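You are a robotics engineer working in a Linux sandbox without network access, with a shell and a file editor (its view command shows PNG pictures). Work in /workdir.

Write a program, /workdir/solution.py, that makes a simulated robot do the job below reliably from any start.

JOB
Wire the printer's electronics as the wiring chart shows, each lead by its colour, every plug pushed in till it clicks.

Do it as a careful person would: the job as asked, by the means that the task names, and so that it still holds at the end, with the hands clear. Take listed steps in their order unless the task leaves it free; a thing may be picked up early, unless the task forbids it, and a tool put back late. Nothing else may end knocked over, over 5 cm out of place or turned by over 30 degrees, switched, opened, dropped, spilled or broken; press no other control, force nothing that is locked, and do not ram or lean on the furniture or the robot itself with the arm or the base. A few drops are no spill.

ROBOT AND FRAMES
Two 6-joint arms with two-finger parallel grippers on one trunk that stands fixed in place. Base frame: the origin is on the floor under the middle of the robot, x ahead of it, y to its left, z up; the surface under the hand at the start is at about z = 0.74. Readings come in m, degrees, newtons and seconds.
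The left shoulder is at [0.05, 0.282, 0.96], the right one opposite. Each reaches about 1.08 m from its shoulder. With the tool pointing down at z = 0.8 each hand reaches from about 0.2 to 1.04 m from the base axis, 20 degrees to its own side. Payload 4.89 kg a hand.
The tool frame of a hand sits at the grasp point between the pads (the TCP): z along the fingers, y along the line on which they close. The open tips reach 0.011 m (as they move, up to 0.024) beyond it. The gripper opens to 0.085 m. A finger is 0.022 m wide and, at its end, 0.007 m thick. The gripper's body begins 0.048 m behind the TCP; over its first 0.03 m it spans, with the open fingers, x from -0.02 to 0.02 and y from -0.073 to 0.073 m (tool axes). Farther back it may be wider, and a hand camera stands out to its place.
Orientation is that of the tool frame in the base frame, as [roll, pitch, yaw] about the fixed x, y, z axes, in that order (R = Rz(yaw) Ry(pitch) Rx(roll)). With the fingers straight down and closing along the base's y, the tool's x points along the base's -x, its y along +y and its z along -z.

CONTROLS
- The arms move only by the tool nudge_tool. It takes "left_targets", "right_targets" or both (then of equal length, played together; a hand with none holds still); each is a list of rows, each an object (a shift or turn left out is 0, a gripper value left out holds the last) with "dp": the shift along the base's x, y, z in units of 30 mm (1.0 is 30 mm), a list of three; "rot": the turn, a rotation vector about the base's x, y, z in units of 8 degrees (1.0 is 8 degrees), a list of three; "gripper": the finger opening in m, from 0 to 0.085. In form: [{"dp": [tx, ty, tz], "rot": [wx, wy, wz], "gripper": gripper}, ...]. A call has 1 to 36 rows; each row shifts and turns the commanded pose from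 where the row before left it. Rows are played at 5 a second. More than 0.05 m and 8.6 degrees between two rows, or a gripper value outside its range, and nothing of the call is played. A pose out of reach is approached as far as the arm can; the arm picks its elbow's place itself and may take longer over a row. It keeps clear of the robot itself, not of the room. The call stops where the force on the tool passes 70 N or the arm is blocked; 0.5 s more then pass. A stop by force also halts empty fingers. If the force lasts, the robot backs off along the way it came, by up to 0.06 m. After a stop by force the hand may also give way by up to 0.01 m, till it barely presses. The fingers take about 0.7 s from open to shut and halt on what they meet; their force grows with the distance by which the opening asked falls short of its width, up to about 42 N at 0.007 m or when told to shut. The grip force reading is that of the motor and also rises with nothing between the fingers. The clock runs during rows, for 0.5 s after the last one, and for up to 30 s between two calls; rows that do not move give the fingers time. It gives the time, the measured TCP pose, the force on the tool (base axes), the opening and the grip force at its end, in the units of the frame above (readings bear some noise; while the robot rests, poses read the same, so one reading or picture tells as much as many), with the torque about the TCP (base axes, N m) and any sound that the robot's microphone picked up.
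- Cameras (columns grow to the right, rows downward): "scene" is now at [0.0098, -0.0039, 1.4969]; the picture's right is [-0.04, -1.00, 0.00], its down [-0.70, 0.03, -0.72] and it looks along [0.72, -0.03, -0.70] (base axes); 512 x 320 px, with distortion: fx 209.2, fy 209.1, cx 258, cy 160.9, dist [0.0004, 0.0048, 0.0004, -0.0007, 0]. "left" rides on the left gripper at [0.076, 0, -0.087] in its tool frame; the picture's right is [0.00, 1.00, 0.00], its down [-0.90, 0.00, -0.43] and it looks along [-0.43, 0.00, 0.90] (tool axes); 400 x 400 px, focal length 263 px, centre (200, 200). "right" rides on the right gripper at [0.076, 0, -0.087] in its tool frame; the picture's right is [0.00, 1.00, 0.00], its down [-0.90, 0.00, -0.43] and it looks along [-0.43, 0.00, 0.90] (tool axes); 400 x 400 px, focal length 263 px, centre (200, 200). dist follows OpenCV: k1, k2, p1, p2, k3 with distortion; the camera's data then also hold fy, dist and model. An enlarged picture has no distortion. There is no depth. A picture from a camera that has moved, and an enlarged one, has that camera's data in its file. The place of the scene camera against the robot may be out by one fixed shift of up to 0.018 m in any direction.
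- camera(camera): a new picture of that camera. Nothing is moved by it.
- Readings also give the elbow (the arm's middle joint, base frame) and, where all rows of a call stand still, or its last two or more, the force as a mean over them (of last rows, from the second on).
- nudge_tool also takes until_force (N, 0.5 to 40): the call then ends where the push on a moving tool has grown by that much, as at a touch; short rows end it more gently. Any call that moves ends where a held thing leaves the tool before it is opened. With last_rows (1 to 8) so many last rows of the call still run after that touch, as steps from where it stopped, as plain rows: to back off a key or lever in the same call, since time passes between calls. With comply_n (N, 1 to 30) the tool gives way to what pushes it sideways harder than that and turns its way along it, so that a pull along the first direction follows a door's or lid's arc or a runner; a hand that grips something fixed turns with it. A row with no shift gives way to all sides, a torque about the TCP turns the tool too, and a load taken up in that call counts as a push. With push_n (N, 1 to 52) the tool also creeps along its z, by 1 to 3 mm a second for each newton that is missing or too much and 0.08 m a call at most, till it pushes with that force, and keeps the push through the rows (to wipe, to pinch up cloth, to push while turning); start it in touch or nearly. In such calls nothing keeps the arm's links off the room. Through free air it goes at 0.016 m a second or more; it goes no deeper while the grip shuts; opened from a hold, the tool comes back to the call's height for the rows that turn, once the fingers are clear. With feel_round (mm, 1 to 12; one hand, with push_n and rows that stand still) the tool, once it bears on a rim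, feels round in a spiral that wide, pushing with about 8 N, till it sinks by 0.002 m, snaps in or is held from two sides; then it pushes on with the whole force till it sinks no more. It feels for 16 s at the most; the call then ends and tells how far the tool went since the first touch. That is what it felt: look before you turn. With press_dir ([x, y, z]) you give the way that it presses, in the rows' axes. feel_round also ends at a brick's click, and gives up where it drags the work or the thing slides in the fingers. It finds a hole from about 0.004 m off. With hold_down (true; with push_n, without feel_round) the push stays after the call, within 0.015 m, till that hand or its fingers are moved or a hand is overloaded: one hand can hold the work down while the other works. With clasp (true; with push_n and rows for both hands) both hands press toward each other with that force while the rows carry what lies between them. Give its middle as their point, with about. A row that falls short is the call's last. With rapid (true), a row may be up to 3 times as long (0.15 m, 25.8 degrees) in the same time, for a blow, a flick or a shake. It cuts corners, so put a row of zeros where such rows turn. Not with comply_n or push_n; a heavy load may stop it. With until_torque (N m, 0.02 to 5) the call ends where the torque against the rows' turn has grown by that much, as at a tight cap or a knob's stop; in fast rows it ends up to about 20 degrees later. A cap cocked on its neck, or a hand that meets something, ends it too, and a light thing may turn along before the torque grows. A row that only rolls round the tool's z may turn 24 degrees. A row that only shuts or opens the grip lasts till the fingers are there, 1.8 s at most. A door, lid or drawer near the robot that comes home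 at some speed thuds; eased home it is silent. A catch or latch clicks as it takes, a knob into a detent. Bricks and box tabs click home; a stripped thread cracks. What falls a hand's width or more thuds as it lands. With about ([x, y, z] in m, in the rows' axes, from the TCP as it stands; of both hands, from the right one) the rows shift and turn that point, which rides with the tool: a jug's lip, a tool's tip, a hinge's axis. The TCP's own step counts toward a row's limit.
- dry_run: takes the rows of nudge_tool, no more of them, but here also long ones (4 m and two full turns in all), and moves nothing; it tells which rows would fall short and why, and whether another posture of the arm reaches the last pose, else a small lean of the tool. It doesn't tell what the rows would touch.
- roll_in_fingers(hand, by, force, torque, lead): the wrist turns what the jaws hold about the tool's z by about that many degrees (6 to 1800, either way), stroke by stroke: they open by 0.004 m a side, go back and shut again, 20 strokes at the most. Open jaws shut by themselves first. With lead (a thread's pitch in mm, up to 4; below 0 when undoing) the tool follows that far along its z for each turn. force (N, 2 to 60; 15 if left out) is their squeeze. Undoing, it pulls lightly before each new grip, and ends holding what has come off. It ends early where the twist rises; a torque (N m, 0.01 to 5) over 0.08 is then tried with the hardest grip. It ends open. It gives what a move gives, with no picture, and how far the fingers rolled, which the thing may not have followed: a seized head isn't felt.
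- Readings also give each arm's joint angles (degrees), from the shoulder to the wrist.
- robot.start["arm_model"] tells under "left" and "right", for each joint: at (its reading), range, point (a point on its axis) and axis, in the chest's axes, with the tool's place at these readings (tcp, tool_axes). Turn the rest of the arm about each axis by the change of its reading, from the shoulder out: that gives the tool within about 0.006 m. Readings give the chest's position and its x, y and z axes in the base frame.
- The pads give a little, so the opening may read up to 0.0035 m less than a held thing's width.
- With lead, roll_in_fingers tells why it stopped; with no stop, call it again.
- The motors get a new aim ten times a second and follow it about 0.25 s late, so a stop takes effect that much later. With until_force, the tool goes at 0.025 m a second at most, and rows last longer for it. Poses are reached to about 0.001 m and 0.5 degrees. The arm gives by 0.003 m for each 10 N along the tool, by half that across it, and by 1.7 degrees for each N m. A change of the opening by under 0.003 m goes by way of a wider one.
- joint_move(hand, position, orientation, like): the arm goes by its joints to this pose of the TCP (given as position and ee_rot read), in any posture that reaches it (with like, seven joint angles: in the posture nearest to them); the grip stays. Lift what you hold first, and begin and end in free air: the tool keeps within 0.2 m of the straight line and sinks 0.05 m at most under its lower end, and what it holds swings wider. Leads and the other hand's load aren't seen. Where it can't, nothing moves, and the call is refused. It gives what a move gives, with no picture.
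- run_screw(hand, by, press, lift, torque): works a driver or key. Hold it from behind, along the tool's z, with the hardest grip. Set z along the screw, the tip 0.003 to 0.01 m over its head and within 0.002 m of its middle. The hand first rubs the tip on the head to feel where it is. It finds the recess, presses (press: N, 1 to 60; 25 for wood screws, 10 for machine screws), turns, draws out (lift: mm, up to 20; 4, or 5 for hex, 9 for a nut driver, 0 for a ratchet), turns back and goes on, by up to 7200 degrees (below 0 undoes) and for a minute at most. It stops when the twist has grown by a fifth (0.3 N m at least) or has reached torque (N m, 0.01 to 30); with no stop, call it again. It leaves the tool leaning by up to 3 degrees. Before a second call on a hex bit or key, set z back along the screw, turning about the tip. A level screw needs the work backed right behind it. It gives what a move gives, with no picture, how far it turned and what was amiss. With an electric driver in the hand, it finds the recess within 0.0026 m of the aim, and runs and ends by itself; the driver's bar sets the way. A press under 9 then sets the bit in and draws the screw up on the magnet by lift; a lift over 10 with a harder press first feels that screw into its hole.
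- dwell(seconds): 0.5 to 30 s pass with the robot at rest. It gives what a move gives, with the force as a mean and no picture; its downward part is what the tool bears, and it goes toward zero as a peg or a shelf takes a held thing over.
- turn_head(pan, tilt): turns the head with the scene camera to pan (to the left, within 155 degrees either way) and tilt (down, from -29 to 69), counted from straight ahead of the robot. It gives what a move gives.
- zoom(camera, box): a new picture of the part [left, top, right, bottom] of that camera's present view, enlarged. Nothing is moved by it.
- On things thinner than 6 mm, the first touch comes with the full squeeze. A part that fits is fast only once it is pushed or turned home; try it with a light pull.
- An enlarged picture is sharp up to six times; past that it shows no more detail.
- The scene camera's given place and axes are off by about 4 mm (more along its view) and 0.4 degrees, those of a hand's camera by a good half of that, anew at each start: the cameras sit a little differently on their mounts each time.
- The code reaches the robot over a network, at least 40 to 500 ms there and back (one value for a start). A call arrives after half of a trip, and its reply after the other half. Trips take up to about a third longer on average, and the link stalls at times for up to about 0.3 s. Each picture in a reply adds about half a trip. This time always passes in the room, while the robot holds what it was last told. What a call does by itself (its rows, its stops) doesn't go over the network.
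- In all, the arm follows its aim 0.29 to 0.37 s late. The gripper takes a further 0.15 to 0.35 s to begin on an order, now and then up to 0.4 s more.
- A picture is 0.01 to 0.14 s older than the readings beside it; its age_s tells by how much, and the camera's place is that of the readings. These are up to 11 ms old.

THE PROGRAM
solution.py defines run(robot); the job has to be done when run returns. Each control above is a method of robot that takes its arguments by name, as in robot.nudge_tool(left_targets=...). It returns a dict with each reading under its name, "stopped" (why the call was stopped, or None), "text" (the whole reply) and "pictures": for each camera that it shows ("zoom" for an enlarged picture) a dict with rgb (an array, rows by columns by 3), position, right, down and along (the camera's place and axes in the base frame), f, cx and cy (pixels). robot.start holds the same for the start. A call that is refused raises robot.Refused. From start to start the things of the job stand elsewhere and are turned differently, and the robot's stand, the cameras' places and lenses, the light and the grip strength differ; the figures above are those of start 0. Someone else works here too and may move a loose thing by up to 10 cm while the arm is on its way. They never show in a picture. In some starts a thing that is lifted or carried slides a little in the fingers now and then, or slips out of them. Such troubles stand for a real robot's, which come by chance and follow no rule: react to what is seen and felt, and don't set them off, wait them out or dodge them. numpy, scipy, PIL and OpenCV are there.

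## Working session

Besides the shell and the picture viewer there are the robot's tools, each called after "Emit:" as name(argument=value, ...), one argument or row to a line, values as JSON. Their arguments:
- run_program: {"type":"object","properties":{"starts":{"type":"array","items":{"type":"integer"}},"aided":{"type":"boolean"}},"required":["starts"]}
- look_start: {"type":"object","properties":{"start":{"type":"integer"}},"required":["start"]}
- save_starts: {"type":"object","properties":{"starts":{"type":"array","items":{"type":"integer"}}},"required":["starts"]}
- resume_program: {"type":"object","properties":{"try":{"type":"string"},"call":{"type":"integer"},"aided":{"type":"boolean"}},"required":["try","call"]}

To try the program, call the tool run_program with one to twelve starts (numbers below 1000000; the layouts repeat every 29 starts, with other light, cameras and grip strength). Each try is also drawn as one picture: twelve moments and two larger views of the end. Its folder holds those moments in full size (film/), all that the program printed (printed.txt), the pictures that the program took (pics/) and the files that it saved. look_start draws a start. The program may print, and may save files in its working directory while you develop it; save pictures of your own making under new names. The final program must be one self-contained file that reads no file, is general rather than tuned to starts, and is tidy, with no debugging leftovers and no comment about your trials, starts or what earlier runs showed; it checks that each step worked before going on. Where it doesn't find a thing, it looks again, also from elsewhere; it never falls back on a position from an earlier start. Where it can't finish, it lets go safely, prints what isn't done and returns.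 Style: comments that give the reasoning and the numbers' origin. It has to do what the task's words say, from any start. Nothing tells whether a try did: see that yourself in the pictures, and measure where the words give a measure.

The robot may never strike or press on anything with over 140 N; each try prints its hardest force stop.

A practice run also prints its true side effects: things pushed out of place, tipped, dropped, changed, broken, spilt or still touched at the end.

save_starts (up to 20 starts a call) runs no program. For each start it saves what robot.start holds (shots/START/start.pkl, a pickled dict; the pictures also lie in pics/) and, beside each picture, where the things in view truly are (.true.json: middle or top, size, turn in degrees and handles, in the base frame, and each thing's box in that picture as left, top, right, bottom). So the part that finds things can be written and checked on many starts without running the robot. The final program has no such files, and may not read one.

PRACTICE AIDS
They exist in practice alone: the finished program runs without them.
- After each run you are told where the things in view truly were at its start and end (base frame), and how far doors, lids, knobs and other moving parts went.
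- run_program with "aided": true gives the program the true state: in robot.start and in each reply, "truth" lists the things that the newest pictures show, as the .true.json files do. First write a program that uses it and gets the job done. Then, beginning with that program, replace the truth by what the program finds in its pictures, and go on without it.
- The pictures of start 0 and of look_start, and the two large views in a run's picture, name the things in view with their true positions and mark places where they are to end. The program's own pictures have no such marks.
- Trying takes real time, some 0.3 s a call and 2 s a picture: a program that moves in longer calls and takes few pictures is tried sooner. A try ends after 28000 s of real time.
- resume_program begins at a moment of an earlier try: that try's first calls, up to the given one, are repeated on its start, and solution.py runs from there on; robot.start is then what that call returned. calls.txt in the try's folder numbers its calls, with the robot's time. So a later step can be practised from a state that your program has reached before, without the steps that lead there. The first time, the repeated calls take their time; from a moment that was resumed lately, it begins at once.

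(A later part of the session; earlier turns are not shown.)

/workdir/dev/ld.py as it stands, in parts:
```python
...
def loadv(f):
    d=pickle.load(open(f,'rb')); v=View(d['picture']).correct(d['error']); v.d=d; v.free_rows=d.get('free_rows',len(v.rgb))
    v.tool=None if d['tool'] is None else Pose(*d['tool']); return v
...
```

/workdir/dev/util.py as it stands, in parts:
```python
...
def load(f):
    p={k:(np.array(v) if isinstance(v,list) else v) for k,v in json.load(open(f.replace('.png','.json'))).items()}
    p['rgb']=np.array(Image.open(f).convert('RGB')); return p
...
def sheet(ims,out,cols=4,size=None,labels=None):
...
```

```bash
cd /workdir/dev; cat p4_plan.py
```

```text
# ---------------------------------------------------------------- planning

CABLE_LENGTH = 0.36     # Between the strain reliefs.
CARRY_HEIGHT = 0.064    # Of a carried plug's axis: its underside clears the sockets, 0.056 high.
HANG_HEIGHT = 0.43      # The same for a lead to hang free, its other plug 0.035 over the table.
PLUG_PLAY, CABLE_PLAY = 0.008, 0.009    # By how much the fingers open wider than what they take.
TILTS = (20, 10, 30, 0)                 # Fingers that lean forward reach farther and see the plug better.
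CABLE_PIECE = [box_corners([-0.02, -0.003, -0.002], [0.02, 0.003, 0.002])]


def hand_points(opening):
    """Points on the outside of a hand and its wrist, as measured in pictures of it."""
    half = opening / 2
    # Height above the fingertips, half the extent along x, half the extent along y.
    sections = [(0.0, 0.011, half + 0.007), (0.009, 0.011, half + 0.014), (0.022, 0.011, half + 0.014),
                (0.036, 0.013, half + 0.014), (0.041, 0.014, half + 0.024), (0.046, 0.014, half + 0.032),
                (0.054, 0.015, half + 0.037), (0.062, 0.016, half + 0.041), (0.075, 0.017, half + 0.049),
                (0.092, 0.018, half + 0.058), (0.11, 0.054, 0.045), (0.2, 0.06, 0.06), (0.32, 0.07, 0.07)]
    points = [[x * i, y * j, z] for z, x, y in sections for i in (-1, 0, 1) for j in (-1, -0.6, 0, 0.6, 1)]
    camera = box_corners([-0.1, -0.02, 0.108], [-0.062, 0.02, 0.141])
    return np.concatenate([points, camera]) - FINGERTIP * UP


def grasp_pose(thing, tilt, radius=PLUG_RADIUS):
    """The hand pose that takes a thing of this radius, the fingers' lowest corner 0.8 mm over the table.

    The pads sit 2 mm back, so that they stay behind the front of a plug's body."""
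    tips = [-0.002, 0, 0.0008 - radius + 0.011 * abs(np.sin(np.radians(tilt)))]
    return thing * Pose(tips, frame(0, tilt)) * Pose(FINGERTIP * UP)


def look_pose(grasp, tilt):
    """Above the grasp, high enough for the camera to see all the plug behind the fingers."""
    return grasp.shifted(UP * max(0.055, 0.09 - 0.00175 * tilt))


def raised(plug, height=CARRY_HEIGHT):
    return Pose([*plug.place[:2], TABLE + height], plug.axes)


def arc(hand, plug, goal):
    """A plug's route to a goal over a hump, which lifts its cable so that it sweeps nothing along."""
    way = [raised(plug), *way_between(hand, raised(plug), raised(goal), 0.02)]
    hump = min(0.11, 0.4 * np.linalg.norm((goal.place - plug.place)[:2]))
    return [way[0], way[len(way) // 2].shifted(hump * UP), way[-1]]


def hoist(plug, spot, goal):
    """A plug's route up till its lead hangs free, and its route on to the goal.

    The other plug lands at the spot, and the cable is laid out from there.  That way the lead
    is dragged over no other.  Pointing ahead, the hand reaches farthest at that height."""
    top = raised(Pose(plug.at([-0.05, 0, 0]), frame(0, 20)), HANG_HEIGHT)
    # The cable hangs from 0.035 behind the held plug's middle.
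    over = raised(Pose(spot, frame(heading(goal.place - spot))), HANG_HEIGHT) * Pose([0.035, 0, 0])
    return [raised(plug, 0.1), top], [over, over * Pose([0, 0, -0.03]), over * Pose([0.06, 0, -0.07]), raised(goal)]


def trail(chain, goals):
    """Where a cable's far end comes to lie when its near end is led to each of the goals.

    The cable is taken as a chain of stiff links, each of which follows the one before it."""
    lengths = np.linalg.norm(np.diff(chain, axis=0), axis=1)
    points = np.repeat(chain[:, None], len(goals), 1)
    for part in np.linspace(0, 1, 25)[1:]:
        points[0] = chain[0] + part * (goals - chain[0])
        for i, length in enumerate(lengths):
            link = points[i + 1] - points[i]
            points[i + 1] = points[i] + link * length / np.linalg.norm(link, axis=1, keepdims=True)
    return points[-1]


@dataclass
class Step:
    """Something to do with a lead: a hand takes it at thing and leads that through the route.

    "insert" takes a plug to the socket, "clear" lays a whole lead out of the way, "shift" lays a
    plug down elsewhere, and "tow" pinches the cable and draws it along, so that the plug follows."""
    kind: str
    cost: float
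    colour: str
    thing: Pose
    hand: str
    tilt: float
    route: list                 # On which the lead may catch on others.
    free_route: list = ()       # After that, with the lead hanging free.
    socket: str = None


def cheapest(steps):
    return min((step for step in steps if step and np.isfinite(step.cost)), key=lambda step: step.cost, default=None)


class Planner:
    """Knows the board and what is plugged in, and chooses the next step from a view of the table."""

    def __init__(self, bot, board):
        self.bot, self.board = bot, board
        self.table = board.shifted(-MOUTH_HEIGHT * UP)
        self.plugged = set()
        self.history = []   # The steps tried so far, each with what went wrong or None.

    def open_sockets(self, colour):
        return [name for name in CHART[colour] if name not in self.plugged]

    def failures(self, colour, place=None, hand=None):
        """How many steps with this lead went wrong; only those at this place or with this hand, if given."""
        return sum(step.colour == colour and hand in (None, step.hand)
                   and (place is None or np.linalg.norm(step.thing.place - place) < 0.012)
                   for step, mishap in self.history if mishap)

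    def mishaps(self, colour, kind):
        return sum(step.colour == colour and mishap == kind for step, mishap in self.history)

    # What the hands can do.

    def hits(self, pose, opening):
        """Whether a hand at this pose comes within 3 mm of the board or of what is on or behind it."""
        boxes = [([0.005, -0.35, -1], [0.12, 0.35, 0.021]),     # The plywood.
                 ([0.02, -0.35, -1], [0.12, 0.35, 0.095]),      # The motors and circuit boards.
                 ([0.10, -0.70, -1], [0.40, 0.70, 0.28])]       # The chart.
        boxes += [([0, y - 0.013, 0.02], [0.03, y + 0.013, 0.057]) for y in SOCKET_Y.values()]
        boxes += [([-0.045, SOCKET_Y[name] - 0.008, 0.036], [0, SOCKET_Y[name] + 0.008, 0.05])
                  for name in self.plugged]
        low, high = np.array(boxes).transpose(1, 0, 2)
        points = (self.table.inverse() * pose).at(hand_points(opening))[:, None]
        return np.any(np.all((points > low - 0.003) & (points < high + 0.003), -1))

    def can_take(self, hand, thing, tilt, radius, opening):
        grasp = grasp_pose(thing, tilt, radius)
        return (self.bot.reaches(hand, grasp) and self.bot.reaches(hand, look_pose(grasp, tilt))
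                and not self.hits(grasp, opening))

    def grasps(self, colour, plug):
        """The hands and tilts with which a plug can be taken."""
        return [(hand, tilt) for hand in HANDS for tilt in TILTS
                if self.can_take(hand, plug, tilt, PLUG_RADIUS, PLUG_WIDTH[colour] + PLUG_PLAY)]

    def effort(self, hand, tilt, route):
        """The cost of carrying a plug through these poses, roughly in metres; infinite where the arm can't."""
        stops = [grasp_pose(pose, tilt) for pose in route]
        if not all(self.bot.reaches(hand, stop) for stop in stops[::-1]):
            return np.inf
        way = [pose for a, b in zip(stops, stops[1:]) for pose in way_between(hand, a, b, 0.05)[::-4][::-1]]
        if not all(self.bot.reaches(hand, pose) for pose in way):
            return np.inf
        stretch, last_joint = np.array([arm_posture(hand, pose)[:2] for pose in way]).T
        return (0.5 * np.linalg.norm(route[-1].place - route[0].place) + abs(np.diff(last_joint)).sum() / 900
                + 4 * max(0, stretch.max() - 0.93) + abs(tilt - TILTS[0]) / 100)

    def approach(self, colour, name):
        """A plug's poses on the way into a socket: where it is checked over the table, nearer, and home."""
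        other = [SOCKET_Y[n] - SOCKET_Y[name] for n in CHART[colour] if n != name and n in self.plugged]
        mouth, up = socket_pose(self.board, name), CARRY_HEIGHT - MOUTH_HEIGHT
        # With the other end plugged in, staying nearer to it keeps the cable slack.
        return [mouth * Pose([-0.135, 0.3 * sum(other), up]), mouth * Pose([-0.065, 0, 0.7 * up]),
                mouth * Pose([-BODY_END - TIP_LENGTH[colour] - 0.012, 0, 0]), mouth * Pose([-BODY_END, 0, 0])]

    def carry(self, kind, cost, colour, plug, grasps, goal, spot=None, socket=None):
        """The step that takes a plug to a goal with the best of these grasps, or None.

        With a spot for the other plug to land on, the whole lead is lifted."""
        steps = []
        for hand, tilt in grasps:
            routes = (arc(hand, plug, goal), []) if spot is None else hoist(plug, spot, goal)
            end = self.approach(colour, socket)[1:] if socket else [goal]
            effort = self.effort(hand, tilt, routes[0] + routes[1] + end)
            steps.append(Step(kind, cost + effort + 0.6 * self.failures(colour, plug.place, hand),
                              colour, plug, hand, tilt, *routes, socket))
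        return cheapest(steps)

    def insertion(self, colour, plug, name):
        """The step that takes a plug to a socket and leaves the rest of the lead to follow, or None."""
        return self.carry("insert", 0, colour, plug, self.grasps(colour, plug), self.approach(colour, name)[0], socket=name)

    # Where there is room.

    def hindrance(self, ground, colour, plug):
        """The cost of other things on a plug and where the fingers come down beside it."""
        reach = (PLUG_WIDTH[colour] + PLUG_PLAY) / 2 + 0.008
        area = (ground.clutter(plug, [-0.014, -reach], [0.008, reach], plug_parts(colour))
                + ground.covered(colour, plug))
        return 2.5 * ramp(area, 8, 40) + 0.6 * self.failures(colour, plug.place)

    def slack(self, colour, points, length):
        """How much of this length of cable is to spare between its plugged end and these points."""
        for name in set(CHART[colour]) & self.plugged:
            anchor = socket_pose(self.board, name).at([-BODY_END - RELIEF_END - 0.03, 0, -0.02])
            return length - 0.05 - np.linalg.norm(points - anchor, axis=-1)
        return np.full(np.shape(points)[:-1], 1.0)

    def room(self, ground, colour, moved=None):
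        """A function for the cost of leaving a plug at places: 0 in the open, up to 2 among other things.

        moved is the line of the lead's part that will have left its place, if not all of it."""
        gone = np.full(ground.seen.shape, moved is None, np.uint8)
        if moved is not None:
            cv2.polylines(gone, [ground.cells(moved)[:, ::-1].astype(np.int32)], False, 1, int(0.028 / ground.cell))
        taken = np.any([cells & (gone == 0) if other == colour else cells for other, cells in ground.leads.items()], 0)
        clearance = ndimage.distance_transform_edt(~taken) * ground.cell * ground.table

        def cost(places):
            x, y, _ = np.moveaxis(self.table.local(places), -1, 0)
            free = ground.sample(clearance, (ground.plane.local(places)[..., :2] - ground.low) / ground.cell)
            # Within 0.1 m of the board its plugs hinder the hand; the table ends 0.48 m before it.
            return (2 * ramp(-free, -0.06, -0.01) + 4 * ramp(x, -0.095, -0.04)
                    + 4 * ramp(-x, 0.40, 0.45) + 4 * ramp(abs(y - 0.03), 0.42, 0.5))

        return cost

    def bay(self, ground, colour):
        """How likely each cell is to end up under this lead's loop, which hangs about 0.2 m out."""
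        x, y, _ = np.moveaxis(self.table.local(ground.places(ground.grid)), -1, 0)
        low, high = sorted(SOCKET_Y[name] for name in CHART[colour])
        return ramp(x, -0.23, -0.17) * ramp(y, low - 0.04, low) * ramp(-y, -high - 0.04, -high)

    # The kinds of step.

    def first_insertions(self, ground, colour, plugs):
        """Ways to plug in one end of a loose lead, with the other laid down ready to be taken."""
        room, options = self.room(ground, colour), []
        for name, second in (CHART[colour], CHART[colour][::-1]):
            for turn in range(-75, 76, 15):
                # From the socket, 0.43 m by way of the first stop lays the lead out nearly straight.
                line = Pose(self.approach(colour, name)[0].place, frame(self.board.yaw + turn))
                lying = raised(line * Pose([-0.27, 0, 0], frame(180)), PLUG_RADIUS)
                # Laid towards its own socket, the second plug makes a plain U on its way there.
                crossed = turn * (SOCKET_Y[second] - SOCKET_Y[name]) > 0
                cost = (room(lying.at([[0.03, 0, 0], [-0.02, 0, 0]])).max() + 0.5 * crossed + abs(abs(turn) - 40) / 200
                        + 0.4 * room(lying.at([[-x, 0, 0] for x in np.arange(0.04, 0.2, 0.02)])).mean())
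                options.append((cost, name, second, lying))
        steps = []
        for cost, name, second, lying in sorted(options, key=lambda option: option[0]):
            if steps and cost + 0.3 > cheapest(steps).cost:
                break
            # The plug may come to lie some way off its planned heading.
            onward = [self.insertion(colour, lying * Pose([0, 0, 0], frame(off)), second) for off in (-20, 20)]
            cost += sum(0.2 * step.cost if step else 0.5 for step in onward)
            steps += filter(None, (self.carry("insert", cost + extra, colour, plug, grasps, self.approach(colour, name)[0],
                                              lying.at([0.03, 0, 0]), name) for plug, grasps, extra in plugs))
        return steps

    def clearings(self, ground, colour, plugs):
        """Ways to lay a loose lead out straight in the open, beyond the loops that are to come."""
        room = self.room(ground, colour)
        lines = [self.table * Pose([x, y, PLUG_RADIUS], frame(yaw)) for x in np.arange(-0.41, -0.25, 0.03)
                 for y in np.arange(-0.48, 0.5, 0.04) for yaw in (-120, -105, -90, -75, -60, 60, 75, 90, 105, 120)]
        places = np.array([line.at([[-x, 0, 0] for x in np.linspace(0, 0.4, 11)]) for line in lines])
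        depth = self.table.local(places)[..., 0]
        costs = (room(places) + 2 * ramp(depth, -0.27, -0.2)).max(1) + 2 * (depth.mean(1) + 0.41)
        steps = []
        for i in np.argsort(costs)[:40]:
            if steps and costs[i] + 0.4 > cheapest(steps).cost:
                break
            if self.grasps(colour, lines[i]):
                steps += filter(None, (self.carry("clear", costs[i] + extra, colour, plug, grasps, lines[i], places[i, -1])
                                       for plug, grasps, extra in plugs))
        return steps

    def shift(self, ground, colour, plug, grasps, room):
        """The best step that lays a plug down where a hand can take it on to a socket, or None."""
        places = self.table.at([[x, y, PLUG_RADIUS] for x in np.arange(-0.35, -0.1, 0.02)
                                for y in np.arange(-0.34, 0.39, 0.02)])
        costs = room(places) + 2 * np.linalg.norm((places - plug.place)[:, :2], axis=1)
        costs[self.slack(colour, places, CABLE_LENGTH - 0.02) < 0] = np.inf
        steps = []
        for i in np.argsort(costs)[:60:3]:
            if not np.isfinite(costs[i]) or (steps and costs[i] + 0.2 > cheapest(steps).cost):
                break
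            for yaw in (0, 50, -50, 100, -100):
                goal = Pose(places[i], frame(self.board.yaw + yaw))
                step = self.carry("shift", costs[i], colour, plug, grasps, goal)
                onward = step and cheapest(self.insertion(colour, goal, name) for name in self.open_sockets(colour))
                if onward and self.slack(colour, goal.at([-RELIEF_END - 0.02, 0, 0]), CABLE_LENGTH - 0.02) > 0:
                    step.cost += onward.cost
                    steps.append(step)
        return cheapest(steps)

    def tows(self, ground, colour, plug, cable):
        """Ways to draw a plug into the open by its cable, one for each place where that can be pinched."""
        opening = 2 * CABLE_RADIUS + CABLE_PLAY
        pulls = np.array([frame(yaw)[:, 0] * distance for yaw in range(0, 360, 15)
                          for distance in (0.05, 0.08, 0.11, 0.15, 0.19, 0.24)])
        steps = []
        # The first 30 mm of cable are off the table.
        for i in range(4, len(cable) - 1):
            spots = [Pose(cable[i], frame(heading(cable[i - 1] - cable[i + 1]) + turn)) for turn in (0, 180)]
            if ground.clutter(spots[0], [-0.015, -0.015], [0.015, 0.015], CABLE_PIECE) > 12:
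                continue
            pinches = [(hand, tilt, spot) for tilt in (0, 10, 20) for hand in HANDS for spot in spots
                       if self.can_take(hand, spot, tilt, CABLE_RADIUS, opening)]
            if not pinches:
                continue
            chain = np.concatenate([cable[i:2:-4], plug.at([[-RELIEF_END, 0, 0], [0, 0, 0]])])
            chain[:, 2] = cable[i, 2]
            goals = cable[i] + pulls
            ends = trail(chain, goals)
            room = self.room(ground, colour, np.concatenate([[plug.place], cable[:i + 3]]))
            costs = (room(ends) + 0.3 * room(goals) + 6 * np.linalg.norm(pulls, axis=1) + 0.02 * i
                     + 2 * ramp(-np.linalg.norm(ends - plug.place, axis=1), -0.04, -0.02)
                     + 1.5 * self.failures(colour, cable[i]))
            costs[(self.slack(colour, goals, CABLE_LENGTH - 0.008 * i) < 0)
                  | (self.table.local(goals)[:, 0] > -0.08)] = np.inf
            for k in np.argsort(costs)[:10]:
                able = [Step("tow", costs[k] + tilt / 50 + abs(wrap(spot.yaw)) / 900
                             + 0.3 * arm_posture(hand, grasp_pose(spot, tilt))[0],
                             colour, spot, hand, tilt, [spot.shifted(pulls[k])])
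                        for hand, tilt, spot in pinches
                        if self.can_take(hand, spot.shifted(pulls[k]), tilt, CABLE_RADIUS, opening)]
                if able:
                    steps.append(cheapest(able))
                    break
        return steps

    # Choosing among them.

    def step_for(self, ground, colour, found, clear=False):
        """The best step that plugs a lead in or clears it away; if no plug lies free, a step towards that."""
        plugs = [(plug, self.grasps(colour, plug), self.hindrance(ground, colour, plug)) for plug in found]
        log("  plugs", colour, [(self.table.inverse() * p, len(g), round(float(e), 1)) for p, g, e in plugs])  #DBG
        sockets = self.open_sockets(colour)
        if len(sockets) == 2:
            steps = (self.clearings if clear else self.first_insertions)(ground, colour, plugs)
        else:
            steps = [self.carry("insert", extra, colour, plug, grasps, self.approach(colour, *sockets)[0], socket=sockets[0])
                     for plug, grasps, extra in plugs]
        direct = cheapest(steps)
        if direct and self.hindrance(ground, colour, direct.thing) < 1:
            return direct
        for plug, grasps, extra in plugs:
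            cable = ground.follow(colour, plug.at([-RELIEF_END, 0, 0]), plug.yaw + 180, 0.22)
            room = self.room(ground, colour, np.concatenate([[plug.place], cable[:12]]))
            for step in filter(None, [self.shift(ground, colour, plug, grasps, room), *self.tows(ground, colour, plug, cable)]):
                step.cost = 1.4 + 0.4 * step.cost + (extra if step.kind == "shift" else 0)
                steps.append(step)
        return cheapest(steps)

    def agenda(self, ground):
        """What to do with the leads, best first, as pairs of a colour and whether to clear it away.

        A plugged lead's loop would bury loose leads in its bay, so those go in or away before it.
        A lead that lies under another loose one waits."""
        loose = [colour for colour in CHART if len(self.open_sockets(colour)) == 2]
        bays = {colour: self.bay(ground, colour) for colour in loose}
        # 250 mm2 are 6 cm of cable or most of a plug.
        blocks = {(a, b): ramp(ground.area(bays[b] * ground.leads[a]), 40, 250) for a in loose for b in loose if a != b}
        on_top = {(a, b): ground.crossings(ground.leads[b], ground.leads[a])
                  > ground.crossings(ground.leads[a], ground.leads[b]) for a, b in blocks}

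        def trouble(colour, without=None):
            return sum(blocks[a, b] + 1.5 * on_top[a, b] for a, b in blocks if b == colour and a != without)

        costs = {(colour, False): -3 for colour in CHART if len(self.open_sockets(colour)) == 1}
        for colour in loose:
            in_the_way = sum(blocks[a, b] for a, b in blocks if a == colour)
            costs[colour, False] = trouble(colour) - 0.01 * in_the_way
            if len(loose) > 1:
                repeats = sum(step.kind == "clear" and step.colour == colour for step, mishap in self.history if not mishap)
                costs[colour, True] = (0.3 + 0.5 * min(trouble(other, colour) for other in loose if other != colour)
                                       + 1.5 * sum(on_top[a, b] for a, b in blocks if b == colour)
                                       + 2 * repeats - 0.05 * in_the_way + 2 * (in_the_way < 0.3))
        log("  agenda", sorted((round(float(v), 2), c, "clear" if k else "in") for (c, k), v in costs.items())[:4], [k for k, v in on_top.items() if v])  #DBG
        # After every fourth mishap with a lead, the others have their turn.
        return sorted(costs, key=lambda item: costs[item] + 5 * (self.failures(item[0]) // 4))

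    def next_step(self, ground):
        for colour, clear in self.agenda(ground):
            step = self.step_for(ground, colour, ground.plugs(colour, len(self.open_sockets(colour))), clear)
            if step:
                return step
        return None
```

```bash
cd /workdir/dev; cat p5_act.py; cat ld.py show.sh; cat bench.py seat.py seq.py
```

```text
# ---------------------------------------------------------------- the work

class Mishap(Exception):
    """A step didn't work; the fingers are open and hold nothing."""


class Wiring(Planner):
    """Carries out the steps, and checks each."""

    def __init__(self, bot, board):
        super().__init__(bot, board)
        self.ground = None
        self.doubtful = set()   # Sockets whose plug may have been loosened.
        self.pressed = set()    # Sockets whose plug was felt to be home since.

    def seat(self, name):
        return socket_pose(self.board, name) * Pose([-BODY_END, 0, 0])

    def on_table(self, views):
        return Ground(views, self.table.shifted(CABLE_RADIUS * UP), [-0.47, -0.6], [0.03, 0.62], 0.001, self.table)

    def survey(self):
        """Looks at the table with the scene camera.  Returns the sockets whose plug it doesn't see."""
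        areas = [np.concatenate([box_corners([-0.44, y - 0.22, 0], [0, y + 0.22, 0]), [[0.01, 0, 0.055]]])
                 for y in (-0.22, 0.25)]
        views = [self.bot.picture("scene", self.table.at(area), "survey") for area in areas]
        self.ground = self.on_table(views)
        row = Ground(views, self.board, [-0.12, -0.31], [0.01, 0.35], 0.001, chroma=self.ground.chroma)
        log("  seated", {name: round(float(row.likeness(colour, self.seat(name))), 2) for colour in CHART for name in CHART[colour]})  #DBG
        return {name for colour in CHART for name in CHART[colour]
                if name in self.plugged and row.likeness(colour, self.seat(name)) < 0.4}

    def search(self):
        """Looks for a step with the hand cameras, part by part of the table.  None if there is none."""
        for x in (-0.1, -0.3):
            for y in (0.1, -0.1, 0.35, -0.35):
                hand, target = "left" if y > 0 else "right", self.table.at([x, y, 0])
                pose = self.bot.aim(hand, target, self.board.yaw, 60, 0.42, 10)
                if self.bot.reaches(hand, pose) and self.bot.move(hand, pose):
                    view = self.bot.picture(hand, target + box_corners([-0.2, -0.22, 0], [0.2, 0.22, 0]), "search")
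                    self.bot.park(hand)
                    self.ground = self.on_table([view])
                    step = self.next_step(self.ground)
                    if step:
                        return step
        return None

    # Taking and leaving.

    def look(self, step, thing, radius, opening):
        """Brings the hand over a thing, and returns what its camera sees there."""
        grasp = grasp_pose(thing, step.tilt, radius)
        if not self.bot.move(step.hand, look_pose(grasp, step.tilt), opening=opening):
            raise Mishap("out of reach")
        view = self.bot.picture(step.hand, thing.at(box_corners([-0.045, -0.045, 0], [0.045, 0.045, 0])), "pre")
        plane = thing.shifted(UP * (CABLE_RADIUS - radius))
        return Ground([view], plane, [-0.06, -0.06], [0.06, 0.06], 0.0007, self.table)

    def lower(self, hand, goal, force):
        """Goes down to the goal, the last 14 mm gently.  Returns how far above it something was touched."""
        self.bot.move(hand, goal.shifted(0.014 * UP), step=0.02)
        self.bot.move(hand, goal, step=0.003, until_force=force)
        return self.bot.pose(hand).place[2] - goal.place[2]

    def release(self, hand, colour):
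        self.bot.grip(hand, PLUG_WIDTH[colour] + PLUG_PLAY)

    def holds(self, hand, colour):
        return self.bot.opening(hand) > PLUG_WIDTH[colour] - 0.003

    def take_plug(self, step):
        """Looks closely at a plug and grips it.  Returns its pose in the hand."""
        bot, hand, colour, plug = self.bot, step.hand, step.colour, step.thing
        opening = PLUG_WIDTH[colour] + PLUG_PLAY
        # A plug that isn't quite where the survey showed it gets a second look from straight behind.
        for _ in range(3):
            ground = self.look(step, plug, PLUG_RADIUS, opening)
            seen = min(ground.plugs(colour, 2), key=lambda p: np.linalg.norm(p.place - plug.place), default=None)
            log("  seen", seen and plug.inverse() * seen, getattr(ground, "scores", None), seen and round(float(self.hindrance(ground, colour, seen)), 1), self.truly(colour, seen))  #DBG
            if seen is None or np.linalg.norm(seen.place - step.thing.place) > 0.02:
                raise Mishap("moved")
            if not self.can_take(hand, seen, step.tilt, PLUG_RADIUS, opening):
                raise Mishap("out of reach")
            moved = np.linalg.norm(seen.place - plug.place) > 0.01 or abs(wrap(seen.yaw - plug.yaw)) > 12
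            plug = seen
            if not moved:
                break
        # Fingers that stand on a cable still get half of the plug.
        above = self.lower(hand, grasp_pose(plug, step.tilt), 5)
        if above > 0.0055:
            raise Mishap("blocked")
        if above > 0.0015:
            bot.move(hand, bot.pose(hand).shifted(0.001 * UP))
        width = bot.grip(hand, 0)
        if colour != "black" and abs(width - 2 * PLUG_RADIUS) < 0.0012:
            self.topple(step)
            raise Mishap("on its side")
        if not -0.0025 < width - PLUG_WIDTH[colour] < 0.0012:
            self.release(hand, colour)
            raise Mishap("missed")
        # The pads centre and align the plug; the table has kept it level and at its height.
        now = bot.pose(hand)
        held = now.inverse() * plug
        return Pose(held.place * [1, 0, 1], frame(0, -angles(now.axes)[1]))

    def topple(self, step):
        """Lets go of a plug that stands on its narrow side, and tips it over with one pad."""
        grasp, opening = self.bot.pose(step.hand), 0.036
        # The pad follows the plug's upper edge, which rises as it tips.  A twist in the cable
        # may resist one way, so the sides take turns.
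        ways = [[grasp.shifted(side * across * grasp.axes[:, 1] + up * UP)
                 for across, up in ((0, 0.003), (0.011, 0.003), (0.024, 0.012), (0.032, 0.013))] for side in (1, -1)]
        ways = [way for way in ways if not any(self.hits(pose, opening) for pose in way)]
        self.bot.grip(step.hand, opening if ways else 2 * PLUG_RADIUS + PLUG_PLAY)
        if ways:
            self.bot.move(step.hand, *ways[self.mishaps(step.colour, "on its side") % len(ways)], step=0.004, until_force=6)

    def lay_down(self, step, held, goal):
        """Lays the held plug on the table below the goal."""
        if self.holds(step.hand, step.colour):
            self.bot.move(step.hand, raised(goal) * held.inverse(), step=0.03)
            self.lower(step.hand, raised(goal, PLUG_RADIUS - 0.001) * held.inverse(), 3)
        self.release(step.hand, step.colour)

    def give_up(self, step, held, why):
        """Lays the held plug down in the open, from where it can be taken anew."""
        plug = self.bot.pose(step.hand) * held
        rest = self.holds(step.hand, step.colour) and self.shift(
            self.ground, step.colour, plug, [(step.hand, step.tilt)], self.room(self.ground, step.colour))
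        self.lay_down(step, held, rest.route[-1] if rest else step.thing)
        raise Mishap(why)

    def guard(self, colour):
        """Options that end a move where a lead catches on another, before 9 N pull a plug out.

        A lead that catches again and again has to be pulled free all the same."""
        return {"until_force": 4 + 2 * self.mishaps(colour, "caught")} if self.plugged else {}

    def bring(self, step):
        """Takes the plug along the step's route.  Returns its pose in the hand."""
        bot, hand, colour = self.bot, step.hand, step.colour
        held = self.take_plug(step)
        if not bot.move(hand, *(pose * held.inverse() for pose in step.route), step=0.03, **self.guard(colour)):
            why = "caught" if self.holds(hand, colour) else "slipped out"
            self.lay_down(step, held, step.thing)
            raise Mishap(why)
        if step.free_route:  #DBG
            bot.move(hand, step.free_route[0] * held.inverse(), step=0.02)  #DBG
            bot.picture("scene", step.free_route[0].at(box_corners([-0.1, -0.1, -0.43], [0.1, 0.1, -0.3])), "hang")  #DBG
        if step.free_route and not bot.move(hand, *(pose * held.inverse() for pose in step.free_route), step=0.02):
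            self.give_up(step, held, "slipped out")
        if not self.holds(hand, colour):
            self.give_up(step, held, "slipped out")
        return held

    # Plugging in.

    def still_aligned(self, step, held):
        """Whether the plug is in the fingers as it was taken; it is looked at over two backgrounds."""
        for again in (False, True):
            if again:
                self.bot.move(step.hand, self.bot.pose(step.hand).shifted(0.02 * (UP + self.board.axes[:, 0])))
            plug = self.bot.pose(step.hand) * held
            view = self.bot.picture(step.hand, plug.at(box_corners([-0.025, -0.012, -0.012], [0.01, 0.012, 0.012])), "held")
            keep("h%04d" % self.bot.count, (step.colour, (plug.place, plug.axes)))  #DBG
            log("  held", self.truly(step.colour, plug))  #DBG
            if sits_right(view, step.colour, plug):
                return True
        return False

    def push(self, hand, distance):
        """Pushes inwards.  A plug slides in against 8 to 10 N, so at 18 N it is home or has missed the mouth."""
        row = {"dp": list(self.board.axes[:, 0] * 0.002 / 0.03)}
        return self.bot.play(hand, [row] * int(distance / 0.002), until_force=18)

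    def insert(self, step):
        bot, hand, colour, name = self.bot, step.hand, step.colour, step.socket
        held = self.bring(step)
        # After three such regrips it is the look that errs, and the push has to tell.
        if self.mishaps(colour, "slid") % 4 < 3 and not self.still_aligned(step, held):
            self.give_up(step, held, "slid")
        _, near, close, seat = self.approach(colour, name)
        before = seat * Pose([-TIP_LENGTH[colour] - 0.003, 0, 0]) * held.inverse()
        bot.move(hand, near * held.inverse(), close * held.inverse(), step=0.02)
        bot.move(hand, before, step=0.01)
        if not self.holds(hand, colour):
            self.give_up(step, held, "slipped out")
        bot.settle(hand, before, seat.axes.T[1:])
        bot.heard("snap")
        log("  before", np.round(seat.local((bot.pose(hand) * held).place) * 1000, 1))  #DBG
        self.push(hand, TIP_LENGTH[colour] + 0.011)
        clicked = at_once = bot.heard("snap")
        log("  pushed", np.round(seat.local((bot.pose(hand) * held).place) * 1000, 1), clicked)  #DBG
        if not clicked and self.holds(hand, colour):
            bot.play(hand, [REST] * 2, push_n=20, feel_round=4, press_dir=list(self.board.axes[:, 0]))
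            clicked = bot.heard("snap")
            log("  felt", seat.inverse() * bot.pose(hand) * held, clicked)  #DBG
        if not clicked:
            bot.move(hand, bot.pose(hand).shifted(-0.03 * self.board.axes[:, 0]), step=0.004)
            bot.move(hand, raised(bot.pose(hand) * held) * held.inverse())
            self.give_up(step, held, "slid")
        self.release(hand, colour)
        self.plugged.add(name)
        self.pressed.discard(name)
        # One that had to be felt in may sit askew.
        if not at_once:
            self.doubtful.add(name)

    def press(self, name):
        """Grips a plug in its socket and pushes it home again; a socket found empty is open again."""
        colour = next(colour for colour in CHART if name in CHART[colour])
        self.doubtful.discard(name)
        self.pressed.add(name)
        grasps = [(hand, grasp_pose(self.seat(name), tilt)) for tilt in TILTS for hand in HANDS]
        hand, grasp = min(grasps[:2], key=lambda g: arm_posture(*g)[0])
        self.bot.move(hand, grasp.shifted(0.07 * UP), opening=PLUG_WIDTH[colour] + PLUG_PLAY)
        if self.lower(hand, grasp, 3) < 0.006:
            self.bot.grip(hand, 0)
            if self.holds(hand, colour):
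                self.push(hand, TIP_LENGTH[colour] + 0.006)
            else:
                self.plugged.discard(name)
            self.release(hand, colour)
        log("PRESS", name, name in self.plugged, self.bot.sounds)  #DBG
        self.bot.park(hand)

    def truly(self, colour, pose):  #DBG
        T = self.bot.readings.get("truth")  #DBG
        if not T or pose is None: return ""  #DBG
        out = []  #DBG
        for t in (T["things"] if isinstance(T, dict) else T):  #DBG
            if t["name"] == colour + " plug":  #DBG
                d = pose.local(t["centre"]) + [0.005 - TIP_LENGTH[colour] / 2, 0, 0]  #DBG
                if np.linalg.norm(d) < 0.03: out.append("%s y%d t%s z%s" % (np.round(d * 1000, 1), round(wrap(t.get("yaw", 0) + 90 - pose.yaw)), t.get("tilt"), t.get("foot_top_z")))  #DBG
        return "TRUE %s" % out  #DBG

    # Other steps.

    def relay(self, step):
        held = self.bring(step)
        self.lay_down(step, held, (step.free_route or step.route)[-1])

    def tow(self, step):
        bot, hand = self.bot, step.hand
        opening = 2 * CABLE_RADIUS + CABLE_PLAY
        spot = self.look(step, step.thing, CABLE_RADIUS, opening).cable_at(step.colour, step.thing)
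        log("  cable", spot and step.thing.inverse() * spot)  #DBG
        if spot is None or not self.can_take(hand, spot, step.tilt, CABLE_RADIUS, opening - 0.004):
            raise Mishap("moved")
        # The cable is so thin that the fingers have to stand on the table.
        if self.lower(hand, grasp_pose(spot, step.tilt, CABLE_RADIUS).shifted(-0.002 * UP), 2) > 0.005:
            raise Mishap("blocked")
        why = "missed"
        if bot.grip(hand, 0) > 0.0005:
            now = bot.pose(hand)
            there = now.shifted(step.route[0].place - step.thing.place)
            drawn = bot.move(hand, now.shifted(0.025 * UP), there.shifted(0.025 * UP), there.shifted(0.004 * UP),
                             step=0.015, **self.guard(step.colour))
            why = None if drawn else "caught"
        bot.grip(hand, opening)
        if why:
            raise Mishap(why)

    def work(self):
        """Goes on till all is plugged in and seen to be; 50 steps are four times what that takes."""
        for _ in range(50):
            began = time.process_time()  #DBG
            unseen = self.survey()
            keep("s%04d" % self.bot.count, dict(board=(self.board.place, self.board.axes), plugged=set(self.plugged), history=[({**vars(s), "thing": (s.thing.place, s.thing.axes), "route": [], "free_route": []}, m) for s, m in self.history]))  #DBG
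            # A pop is a plug leaving its catch; it may still sit in the socket.
            if self.bot.heard("pop"):
                self.doubtful, self.pressed = set(self.plugged), set()
            all_in = len(self.plugged) == len(SOCKET_Y)
            suspects = (unseen - self.pressed) | (self.doubtful if all_in else set())
            for name in sorted(suspects, key=SOCKET_Y.get):
                self.press(name)
            if suspects:
                continue
            step = None if all_in else self.next_step(self.ground) or self.search()
            if step is None:
                return
            log("STEP #%d" % self.bot.count, step.kind, step.colour, step.hand, step.tilt, "cost %.2f" % step.cost, "thing", self.table.inverse() * step.thing, "goal", step.socket or self.table.inverse() * (step.free_route or step.route)[-1], "over", step.free_route and self.table.inverse() * step.free_route[0], "cpu %.1f" % (time.process_time() - began))  #DBG
            try:
                {"insert": self.insert, "tow": self.tow}.get(step.kind, self.relay)(step)
                self.history.append((step, None))
            except Mishap as mishap:
                self.history.append((step, str(mishap)))
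            log("RESULT", step.kind, step.colour, self.history[-1][1] or "done")  #DBG
            self.bot.park(step.hand)


def run(robot):
    bot = Robot(robot)
    for hand in HANDS:
        bot.park(hand)
    board = measure_board(bot)
    if board is None:
        print("Not done: the board with the sockets was not found, and no lead is plugged in.")
        return
    wiring = Wiring(bot, board)
    wiring.work()
    missing = [f"{colour} lead to {name}" for colour in CHART for name in wiring.open_sockets(colour)]
    print("Not done: " + ", ".join(missing) + "." if missing else "All ten plugs have clicked in.")
import sys,glob,pickle,os
sys.path.insert(0,'/workdir/dev')
from util import sheet
os.makedirs('/tmp/w',exist_ok=True); os.chdir('/tmp/w')
for _f in sorted(glob.glob('/workdir/dev/p[0-9]_*.py')): exec(compile(open(_f).read(),_f,'exec'))
def loadv(f):
    d=pickle.load(open(f,'rb')); v=View(d['picture']).correct(d['error']); v.d=d; v.free_rows=d.get('free_rows',len(v.rgb))
    v.tool=None if d['tool'] is None else Pose(*d['tool']); return v
import json,time
def true_plugs(T,colour):
    out=[]
    for t in (T["things"] if isinstance(T,dict) else T):
        if t["name"]==colour+" plug":
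            p=Pose(t["centre"],frame(t["yaw"]+90)); out.append(p.shifted(p.axes[:,0]*(0.005-TIP_LENGTH[colour]/2)))
    return out
def draw_plug(v,colour,pose,im=None,c=(255,0,255)):
    im=v.rgb.copy() if im is None else im
    for part in plug_parts(colour):
        h=cv2.convexHull(np.round(v.project(pose.at(part))*16).astype(np.int32))
        cv2.polylines(im,[h],True,c,1,cv2.LINE_AA,4)
    return im
def paint(g):
    im=np.zeros(g.seen.shape+(3,))+60*g.table[...,None]
    for c,rgb in dict(red=(255,0,0),green=(0,255,0),blue=(0,80,255),yellow=(255,255,0),black=(255,255,255)).items(): im+=g.maps[c][...,None]*rgb
    return np.clip(im,0,255).astype(np.uint8)[::-1,::-1].copy()
#!/bin/bash
# one line a step
python3 - "$@" <<'PY'
import sys,re
for d in sys.argv[1:]:
    print('==',d)
    cur=''; t=''
    for l in open(d+'/log.txt'):
        l=l.rstrip()
        m=re.match(r'   #(\d+) t=([\d.]+)',l)
        if m:
            t=m.group(2)
            for w in ('pop','thud','leant','out of reach','blocked','other arm','short','scrap'):
                if w in l: cur+=' <%s#%s>'%(w,m.group(1))
        elif l.startswith('STEP'):
            w=l.split(); g=re.search(r'goal (.*?) over',l).group(1)
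            cur='%s %s %s %s%s c%s %s'%(w[1],w[2],w[3],w[4][0],w[5],w[7],g if not g.startswith('[') else '')
        elif l.startswith('  seen'):
            m=re.search(r"TRUE \['\[(.*?)\] y(-?\d+) t(\d+)",l)
            if m:
                v=[float(x) for x in m.group(1).split()]
                if max(abs(v[0]),abs(v[1]))>1.2 or abs(v[2])>1 or m.group(3)!='90': cur+=' seen(%s t%s)'%(' '.join(m.group(1).split()),m.group(3))
        elif l.startswith('  held'):
            m=re.search(r"TRUE \['\[(.*?)\] y(-?\d+) t(\d+)",l)
            if m and (abs(int(m.group(3))-90)>1 or abs(float(m.group(1).split()[2]))>0.9): cur+=' held(%s t%s)'%(' '.join(m.group(1).split()),m.group(3))
        elif l.startswith('  edge'): cur+=' e%s/%s'%tuple(l.split()[2:4])
        elif l.startswith('  pushed'): cur+=' p%s%s'%(l.split('[')[1].split()[0],'' if 'True' in l else '!')
        elif l.startswith('  felt'): cur+=' '+l.strip()
        elif l.startswith('RESULT'): print(cur,'->',' '.join(l.split()[3:])); cur=''
        elif l.startswith('PRESS'): print(cur,l); cur=''
    print(cur,'t',t)
PY
# close-up fits against the truth
import sys,re
PAT=sys.argv[1:] 
exec(open('/workdir/dev/ld.py').read())
res={c:[] for c in CHART}; bad=[]
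for RD in sorted(sum([glob.glob(p) for p in PAT],[])):
    ss=sorted(glob.glob(RD+'/s0*.pkl'))
    if not ss: continue
    board=Pose(*pickle.load(open(ss[0],'rb'))['board']); table=board.shifted(-MOUTH_HEIGHT*UP)
    for l in open(RD+'/log.txt'):
        if l.startswith('STEP'): kind,colour=l.split()[2:4]
        m=re.match(r'   #(\d+) picture \w+ pre',l)
        if not m or kind=='tow': continue
        f=RD+'/v%04d_pre.pkl'%int(m.group(1)); v=loadv(f)
        if not v.d['truth']: continue
        aim=v.pose.place+v.pose.axes[:,2]*(TABLE+0.006-v.pose.place[2])/v.pose.axes[2,2]
        c=np.array([200,200])-0.5; ray=v.pose.axes@np.r_[(c-v.centre)/v.f,1]; aim=v.pose.place+ray*(TABLE+0.006-v.pose.place[2])/ray[2]
        T=[t for t in (v.d['truth']['things'] if isinstance(v.d['truth'],dict) else v.d['truth']) if t['name']==colour+' plug']
        if not T: continue
        t=min(T,key=lambda t:np.linalg.norm(t['centre']-aim))
        p=Pose(t['centre'],frame(t['yaw']+90))
        if p.axes[:,0]@v.tool.axes[:,0]<0: p=Pose(p.place,frame(t['yaw']-90))
        p=p*Pose([0.005-TIP_LENGTH[colour]/2,0,0])
        if np.linalg.norm(p.place-aim)>0.03: continue
        g=Ground([v],raised(p,CABLE_RADIUS),[-0.06,-0.06],[0.06,0.06],0.0007,table)
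        q=min(g.plugs(colour,2),key=lambda q:np.linalg.norm(q.place-p.place),default=None)
        if q is None: bad.append((f[-26:],colour,'none')); continue
        e=p.inverse()*q; r=[*(e.place[:2]*1000),e.yaw]
        if abs(r[0])>1.7 or abs(r[1])>1.5 or abs(r[2])>4: bad.append((f[-26:],colour,np.round(r,1),t['tilt'],t['foot_top_z']))
        elif abs(t['tilt']-90)<2: res[colour].append(r+[g.likeness(colour,q)])
for c,r in res.items(): r=np.array(r); print(c,len(r),'mean',np.round(r.mean(0),2),'sd',np.round(r.std(0),2),'min like',r[:,3].min().round(2))
for b in bad: print(*b)
import sys,os
RD=os.path.abspath(sys.argv[1])
exec(open('/workdir/dev/ld.py').read())
s=pickle.load(open(sorted(glob.glob(RD+'/s0*.pkl'))[0],'rb')); board=Pose(*s['board'])
last={}
for f in sorted(glob.glob(RD+'/v*.pkl')):
    T=pickle.load(open(f,'rb'))['truth']
    if not T: continue
    for t in (T["things"] if isinstance(T,dict) else T):
        if not t['name'].endswith('plug'): continue
        c=t['name'].split()[0]
        for n in CHART[c]:
            d=socket_pose(board,n).local(t['centre'])+[0.005-TIP_LENGTH[c]/2+0.012,0,0]
            if np.linalg.norm(d)<0.012:
                st=(tuple(np.round(d*1000).astype(int).tolist()),round(wrap(t.get('yaw',0)+90)),t.get('tilt'))
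                if last.get(n,[None])[-1] is None or last[n][-1][1]!=st: last.setdefault(n,[]).append((int(os.path.basename(f)[1:5]),st))
for n,v in last.items(): print(n,*['#%d %s y%s t%s;'%(k,*s) for k,s in v])
# usage: seq.py RUNDIR OUT [first last]  -- top-down mosaics of the surveys
import sys,os
RD=os.path.abspath(sys.argv[1]); out=os.path.abspath(sys.argv[2])
exec(open('/workdir/dev/ld.py').read())
fs=sorted(glob.glob(RD+'/v*_survey.pkl'))
s=pickle.load(open(sorted(glob.glob(RD+'/s0*.pkl'))[0],'rb')); board=Pose(*s['board']); table=board.shifted(-MOUTH_HEIGHT*UP)
ims=[];labels=[]
cell=float(os.environ.get('CELL',0.0016))
lo,hi=(int(sys.argv[3]),int(sys.argv[4])) if len(sys.argv)>3 else (0,9999)
for a,b in zip(fs[::2],fs[1::2]):
    n=int(os.path.basename(b)[1:5])
    if not lo<=n<=hi: continue
    im=None
    size=(int(0.8/cell),int(0.42/cell))
    for f in (a,b):
        v=loadv(f)
        o=table.at([0.06,0.42,0.003])
        fl=v.flatten(o,-table.axes[:,1]*cell,-table.axes[:,0]*cell,size)
        m=v.flatten(o,-table.axes[:,1]*cell,-table.axes[:,0]*cell,size,np.ones(v.rgb.shape[:2],np.float32))>0.99
        if im is None: im=fl
        else: im[m]=fl[m]
    ims.append(im); labels.append(n)
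sheet(ims,out,cols=int(os.environ.get('COLS',3)),labels=labels)
```

```bash
cd /workdir; ls; ls runs | head -50; ls shots | head -30; cat dev/util.py; ls runs/013_start0 | head -20; cat runs/013_start0/printed.txt | head
```

```text
dev
pics
runs
shots
solution.py
start0
002_start1
003_start0
004_start1
004_start10
004_start11
004_start12
004_start2
004_start3
004_start4
004_start5
004_start6
004_start7
004_start8
004_start9
005_start0
006_start0
007_start0
008_start0
009_start0
010_start0
010_start5
010_start7
011_start0
012_start0
012_start5
012_start7
013_start0
013_start3
013_start5
013_start7
0
1
10
11
12
13
14
15
16
17
18
19
2
3
4
5
6
7
8
9
import numpy as np, cv2, json, glob, pickle
from PIL import Image, ImageDraw
np.set_printoptions(precision=4,suppress=True,linewidth=200)
def load(f):
    p={k:(np.array(v) if isinstance(v,list) else v) for k,v in json.load(open(f.replace('.png','.json'))).items()}
    p['rgb']=np.array(Image.open(f).convert('RGB')); return p
def ray(p,u,v):
    return p['along']+p['right']*(u-p['cx'])/p['f']+p['down']*(v-p['cy'])/p['f']
def hit(p,u,v,z):
    r=ray(p,u,v); return p['position']+r*(z-p['position'][2])/r[2]
def proj(p,X):
    d=np.asarray(X,float)-p["position"]; z=d@p["along"]
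    return np.stack([p["cx"]+p["f"]*(d@p["right"])/z,p["cy"]+p["f"]*(d@p["down"])/z],-1)
def sheet(ims,out,cols=4,size=None,labels=None):
    ims=[Image.fromarray(i) if isinstance(i,np.ndarray) else (Image.open(i) if isinstance(i,str) else i) for i in ims]
    if size: ims=[i.resize((int(i.size[0]*size/max(i.size)),int(i.size[1]*size/max(i.size))),Image.LANCZOS) for i in ims]
    w=max(i.size[0] for i in ims); h=max(i.size[1] for i in ims)
    W=Image.new('RGB',(w*min(cols,len(ims)),h*((len(ims)+cols-1)//cols)))
    for k,i in enumerate(ims):
        W.paste(i,(w*(k%cols),h*(k//cols)))
        ImageDraw.Draw(W).text((w*(k%cols)+3,h*(k//cols)+3),str(labels[k] if labels else k),fill=(255,255,0))
    W.save(out)
def warp(p,origin,ex,ey,shape):
    """image whose pixel (col,row) shows origin+col*ex+row*ey"""
    K=np.array([[p['f'],0,p['cx']-0.5],[0,p['f'],p['cy']-0.5],[0,0,1]])
    H=K@np.array([p['right'],p['down'],p['along']])@np.c_[ex,ey,np.array(origin)-p['position']]
    return cv2.warpPerspective(p['rgb'],H,shape,flags=cv2.INTER_LINEAR|cv2.WARP_INVERSE_MAP)
calls.txt
calviews.pkl
film
film.png
h0067.pkl
h0081.pkl
h0115.pkl
h0138.pkl
h0164.pkl
h0182.pkl
h0200.pkl
h0217.pkl
h0234.pkl
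h0249.pkl
log.txt
pics
printed.txt
s0025.pkl
s0041.pkl
s0057.pkl
All ten plugs have clicked in.
```

View /workdir/start0/pics/000_scene.png

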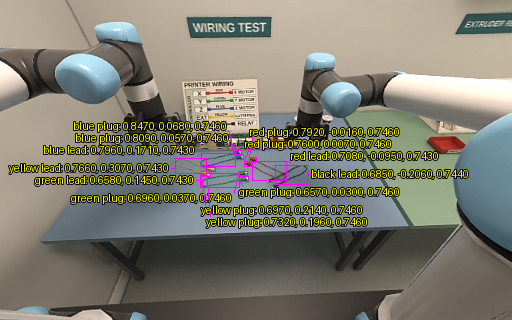

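```bash
cd /workdir; ls runs/013_start0/*board* runs/013_start0/*cal* | head -20; ls runs/004_start1 runs/004_start1/pics | head -40; python3 - <<'E'
exec(open('/workdir/dev/ld.py').read())
ims=[]
for s in (0,3,5,7):
    f=glob.glob('/workdir/runs/013_start%d/v*_board.pkl'%s)[0]
    v=loadv(f); ims.append(v.rgb)
    if s==0:
        T=v.d['truth']; 
        for t in (T['things'] if isinstance(T,dict) else T):
            if 'plug' not in t['name'] and 'lead' not in t['name']: print(t)
sheet(ims,'/tmp/w/a.png',cols=2)
E
```

```text
runs/013_start0/calls.txt
runs/013_start0/calviews.pkl
runs/013_start0/v0003_board.pkl
runs/013_start0/v0004_cal.pkl
runs/013_start0/v0005_cal.pkl
runs/013_start0/v0007_cal.pkl
runs/013_start0/v0009_cal.pkl
runs/013_start0/v0011_cal.pkl
runs/013_start0/v0013_cal.pkl
runs/013_start0/v0016_cal.pkl
runs/013_start0/v0018_cal.pkl
runs/013_start0/v0020_cal.pkl
runs/013_start0/v0022_cal.pkl
runs/004_start1:
calls.txt
film
film.png
pics
printed.txt
solution.py

runs/004_start1/pics:
000_left.json
000_left.png
000_right.json
000_right.png
000_scene.json
000_scene.png
002_scene.json
002_scene.png
003_zoom.json
003_zoom.png
004_zoom.json
004_zoom.png
005_zoom.json
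005_zoom.png
```

View /tmp/w/a.png

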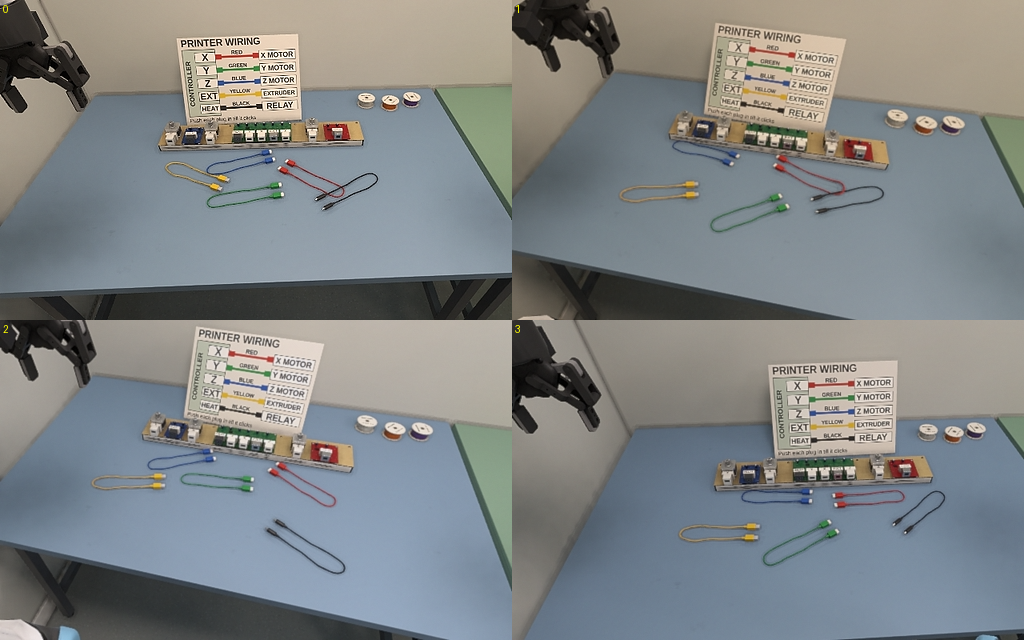

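```bash
cd /workdir; python3 - <<'E'
exec(open('/workdir/dev/ld.py').read())
from util import load
ims=[];labels=[]
for s in range(1,13):
    for k in (3,4,5):
        p=load('/workdir/runs/004_start%d/pics/%03d_zoom.png'%(s,k))
        if s==1: print(k,p['rgb'].shape,p['f'])
for s in (1,2,4,6):
    for k in (3,4,5):
        ims.append(load('/workdir/runs/004_start%d/pics/%03d_zoom.png'%(s,k))['rgb']); labels.append((s,k))
sheet(ims,'/tmp/w/a.png',cols=3,labels=labels)
E
```

```text
3 (320, 512, 3) 637.4
4 (320, 512, 3) 1276.1
5 (320, 512, 3) 1272.5
```

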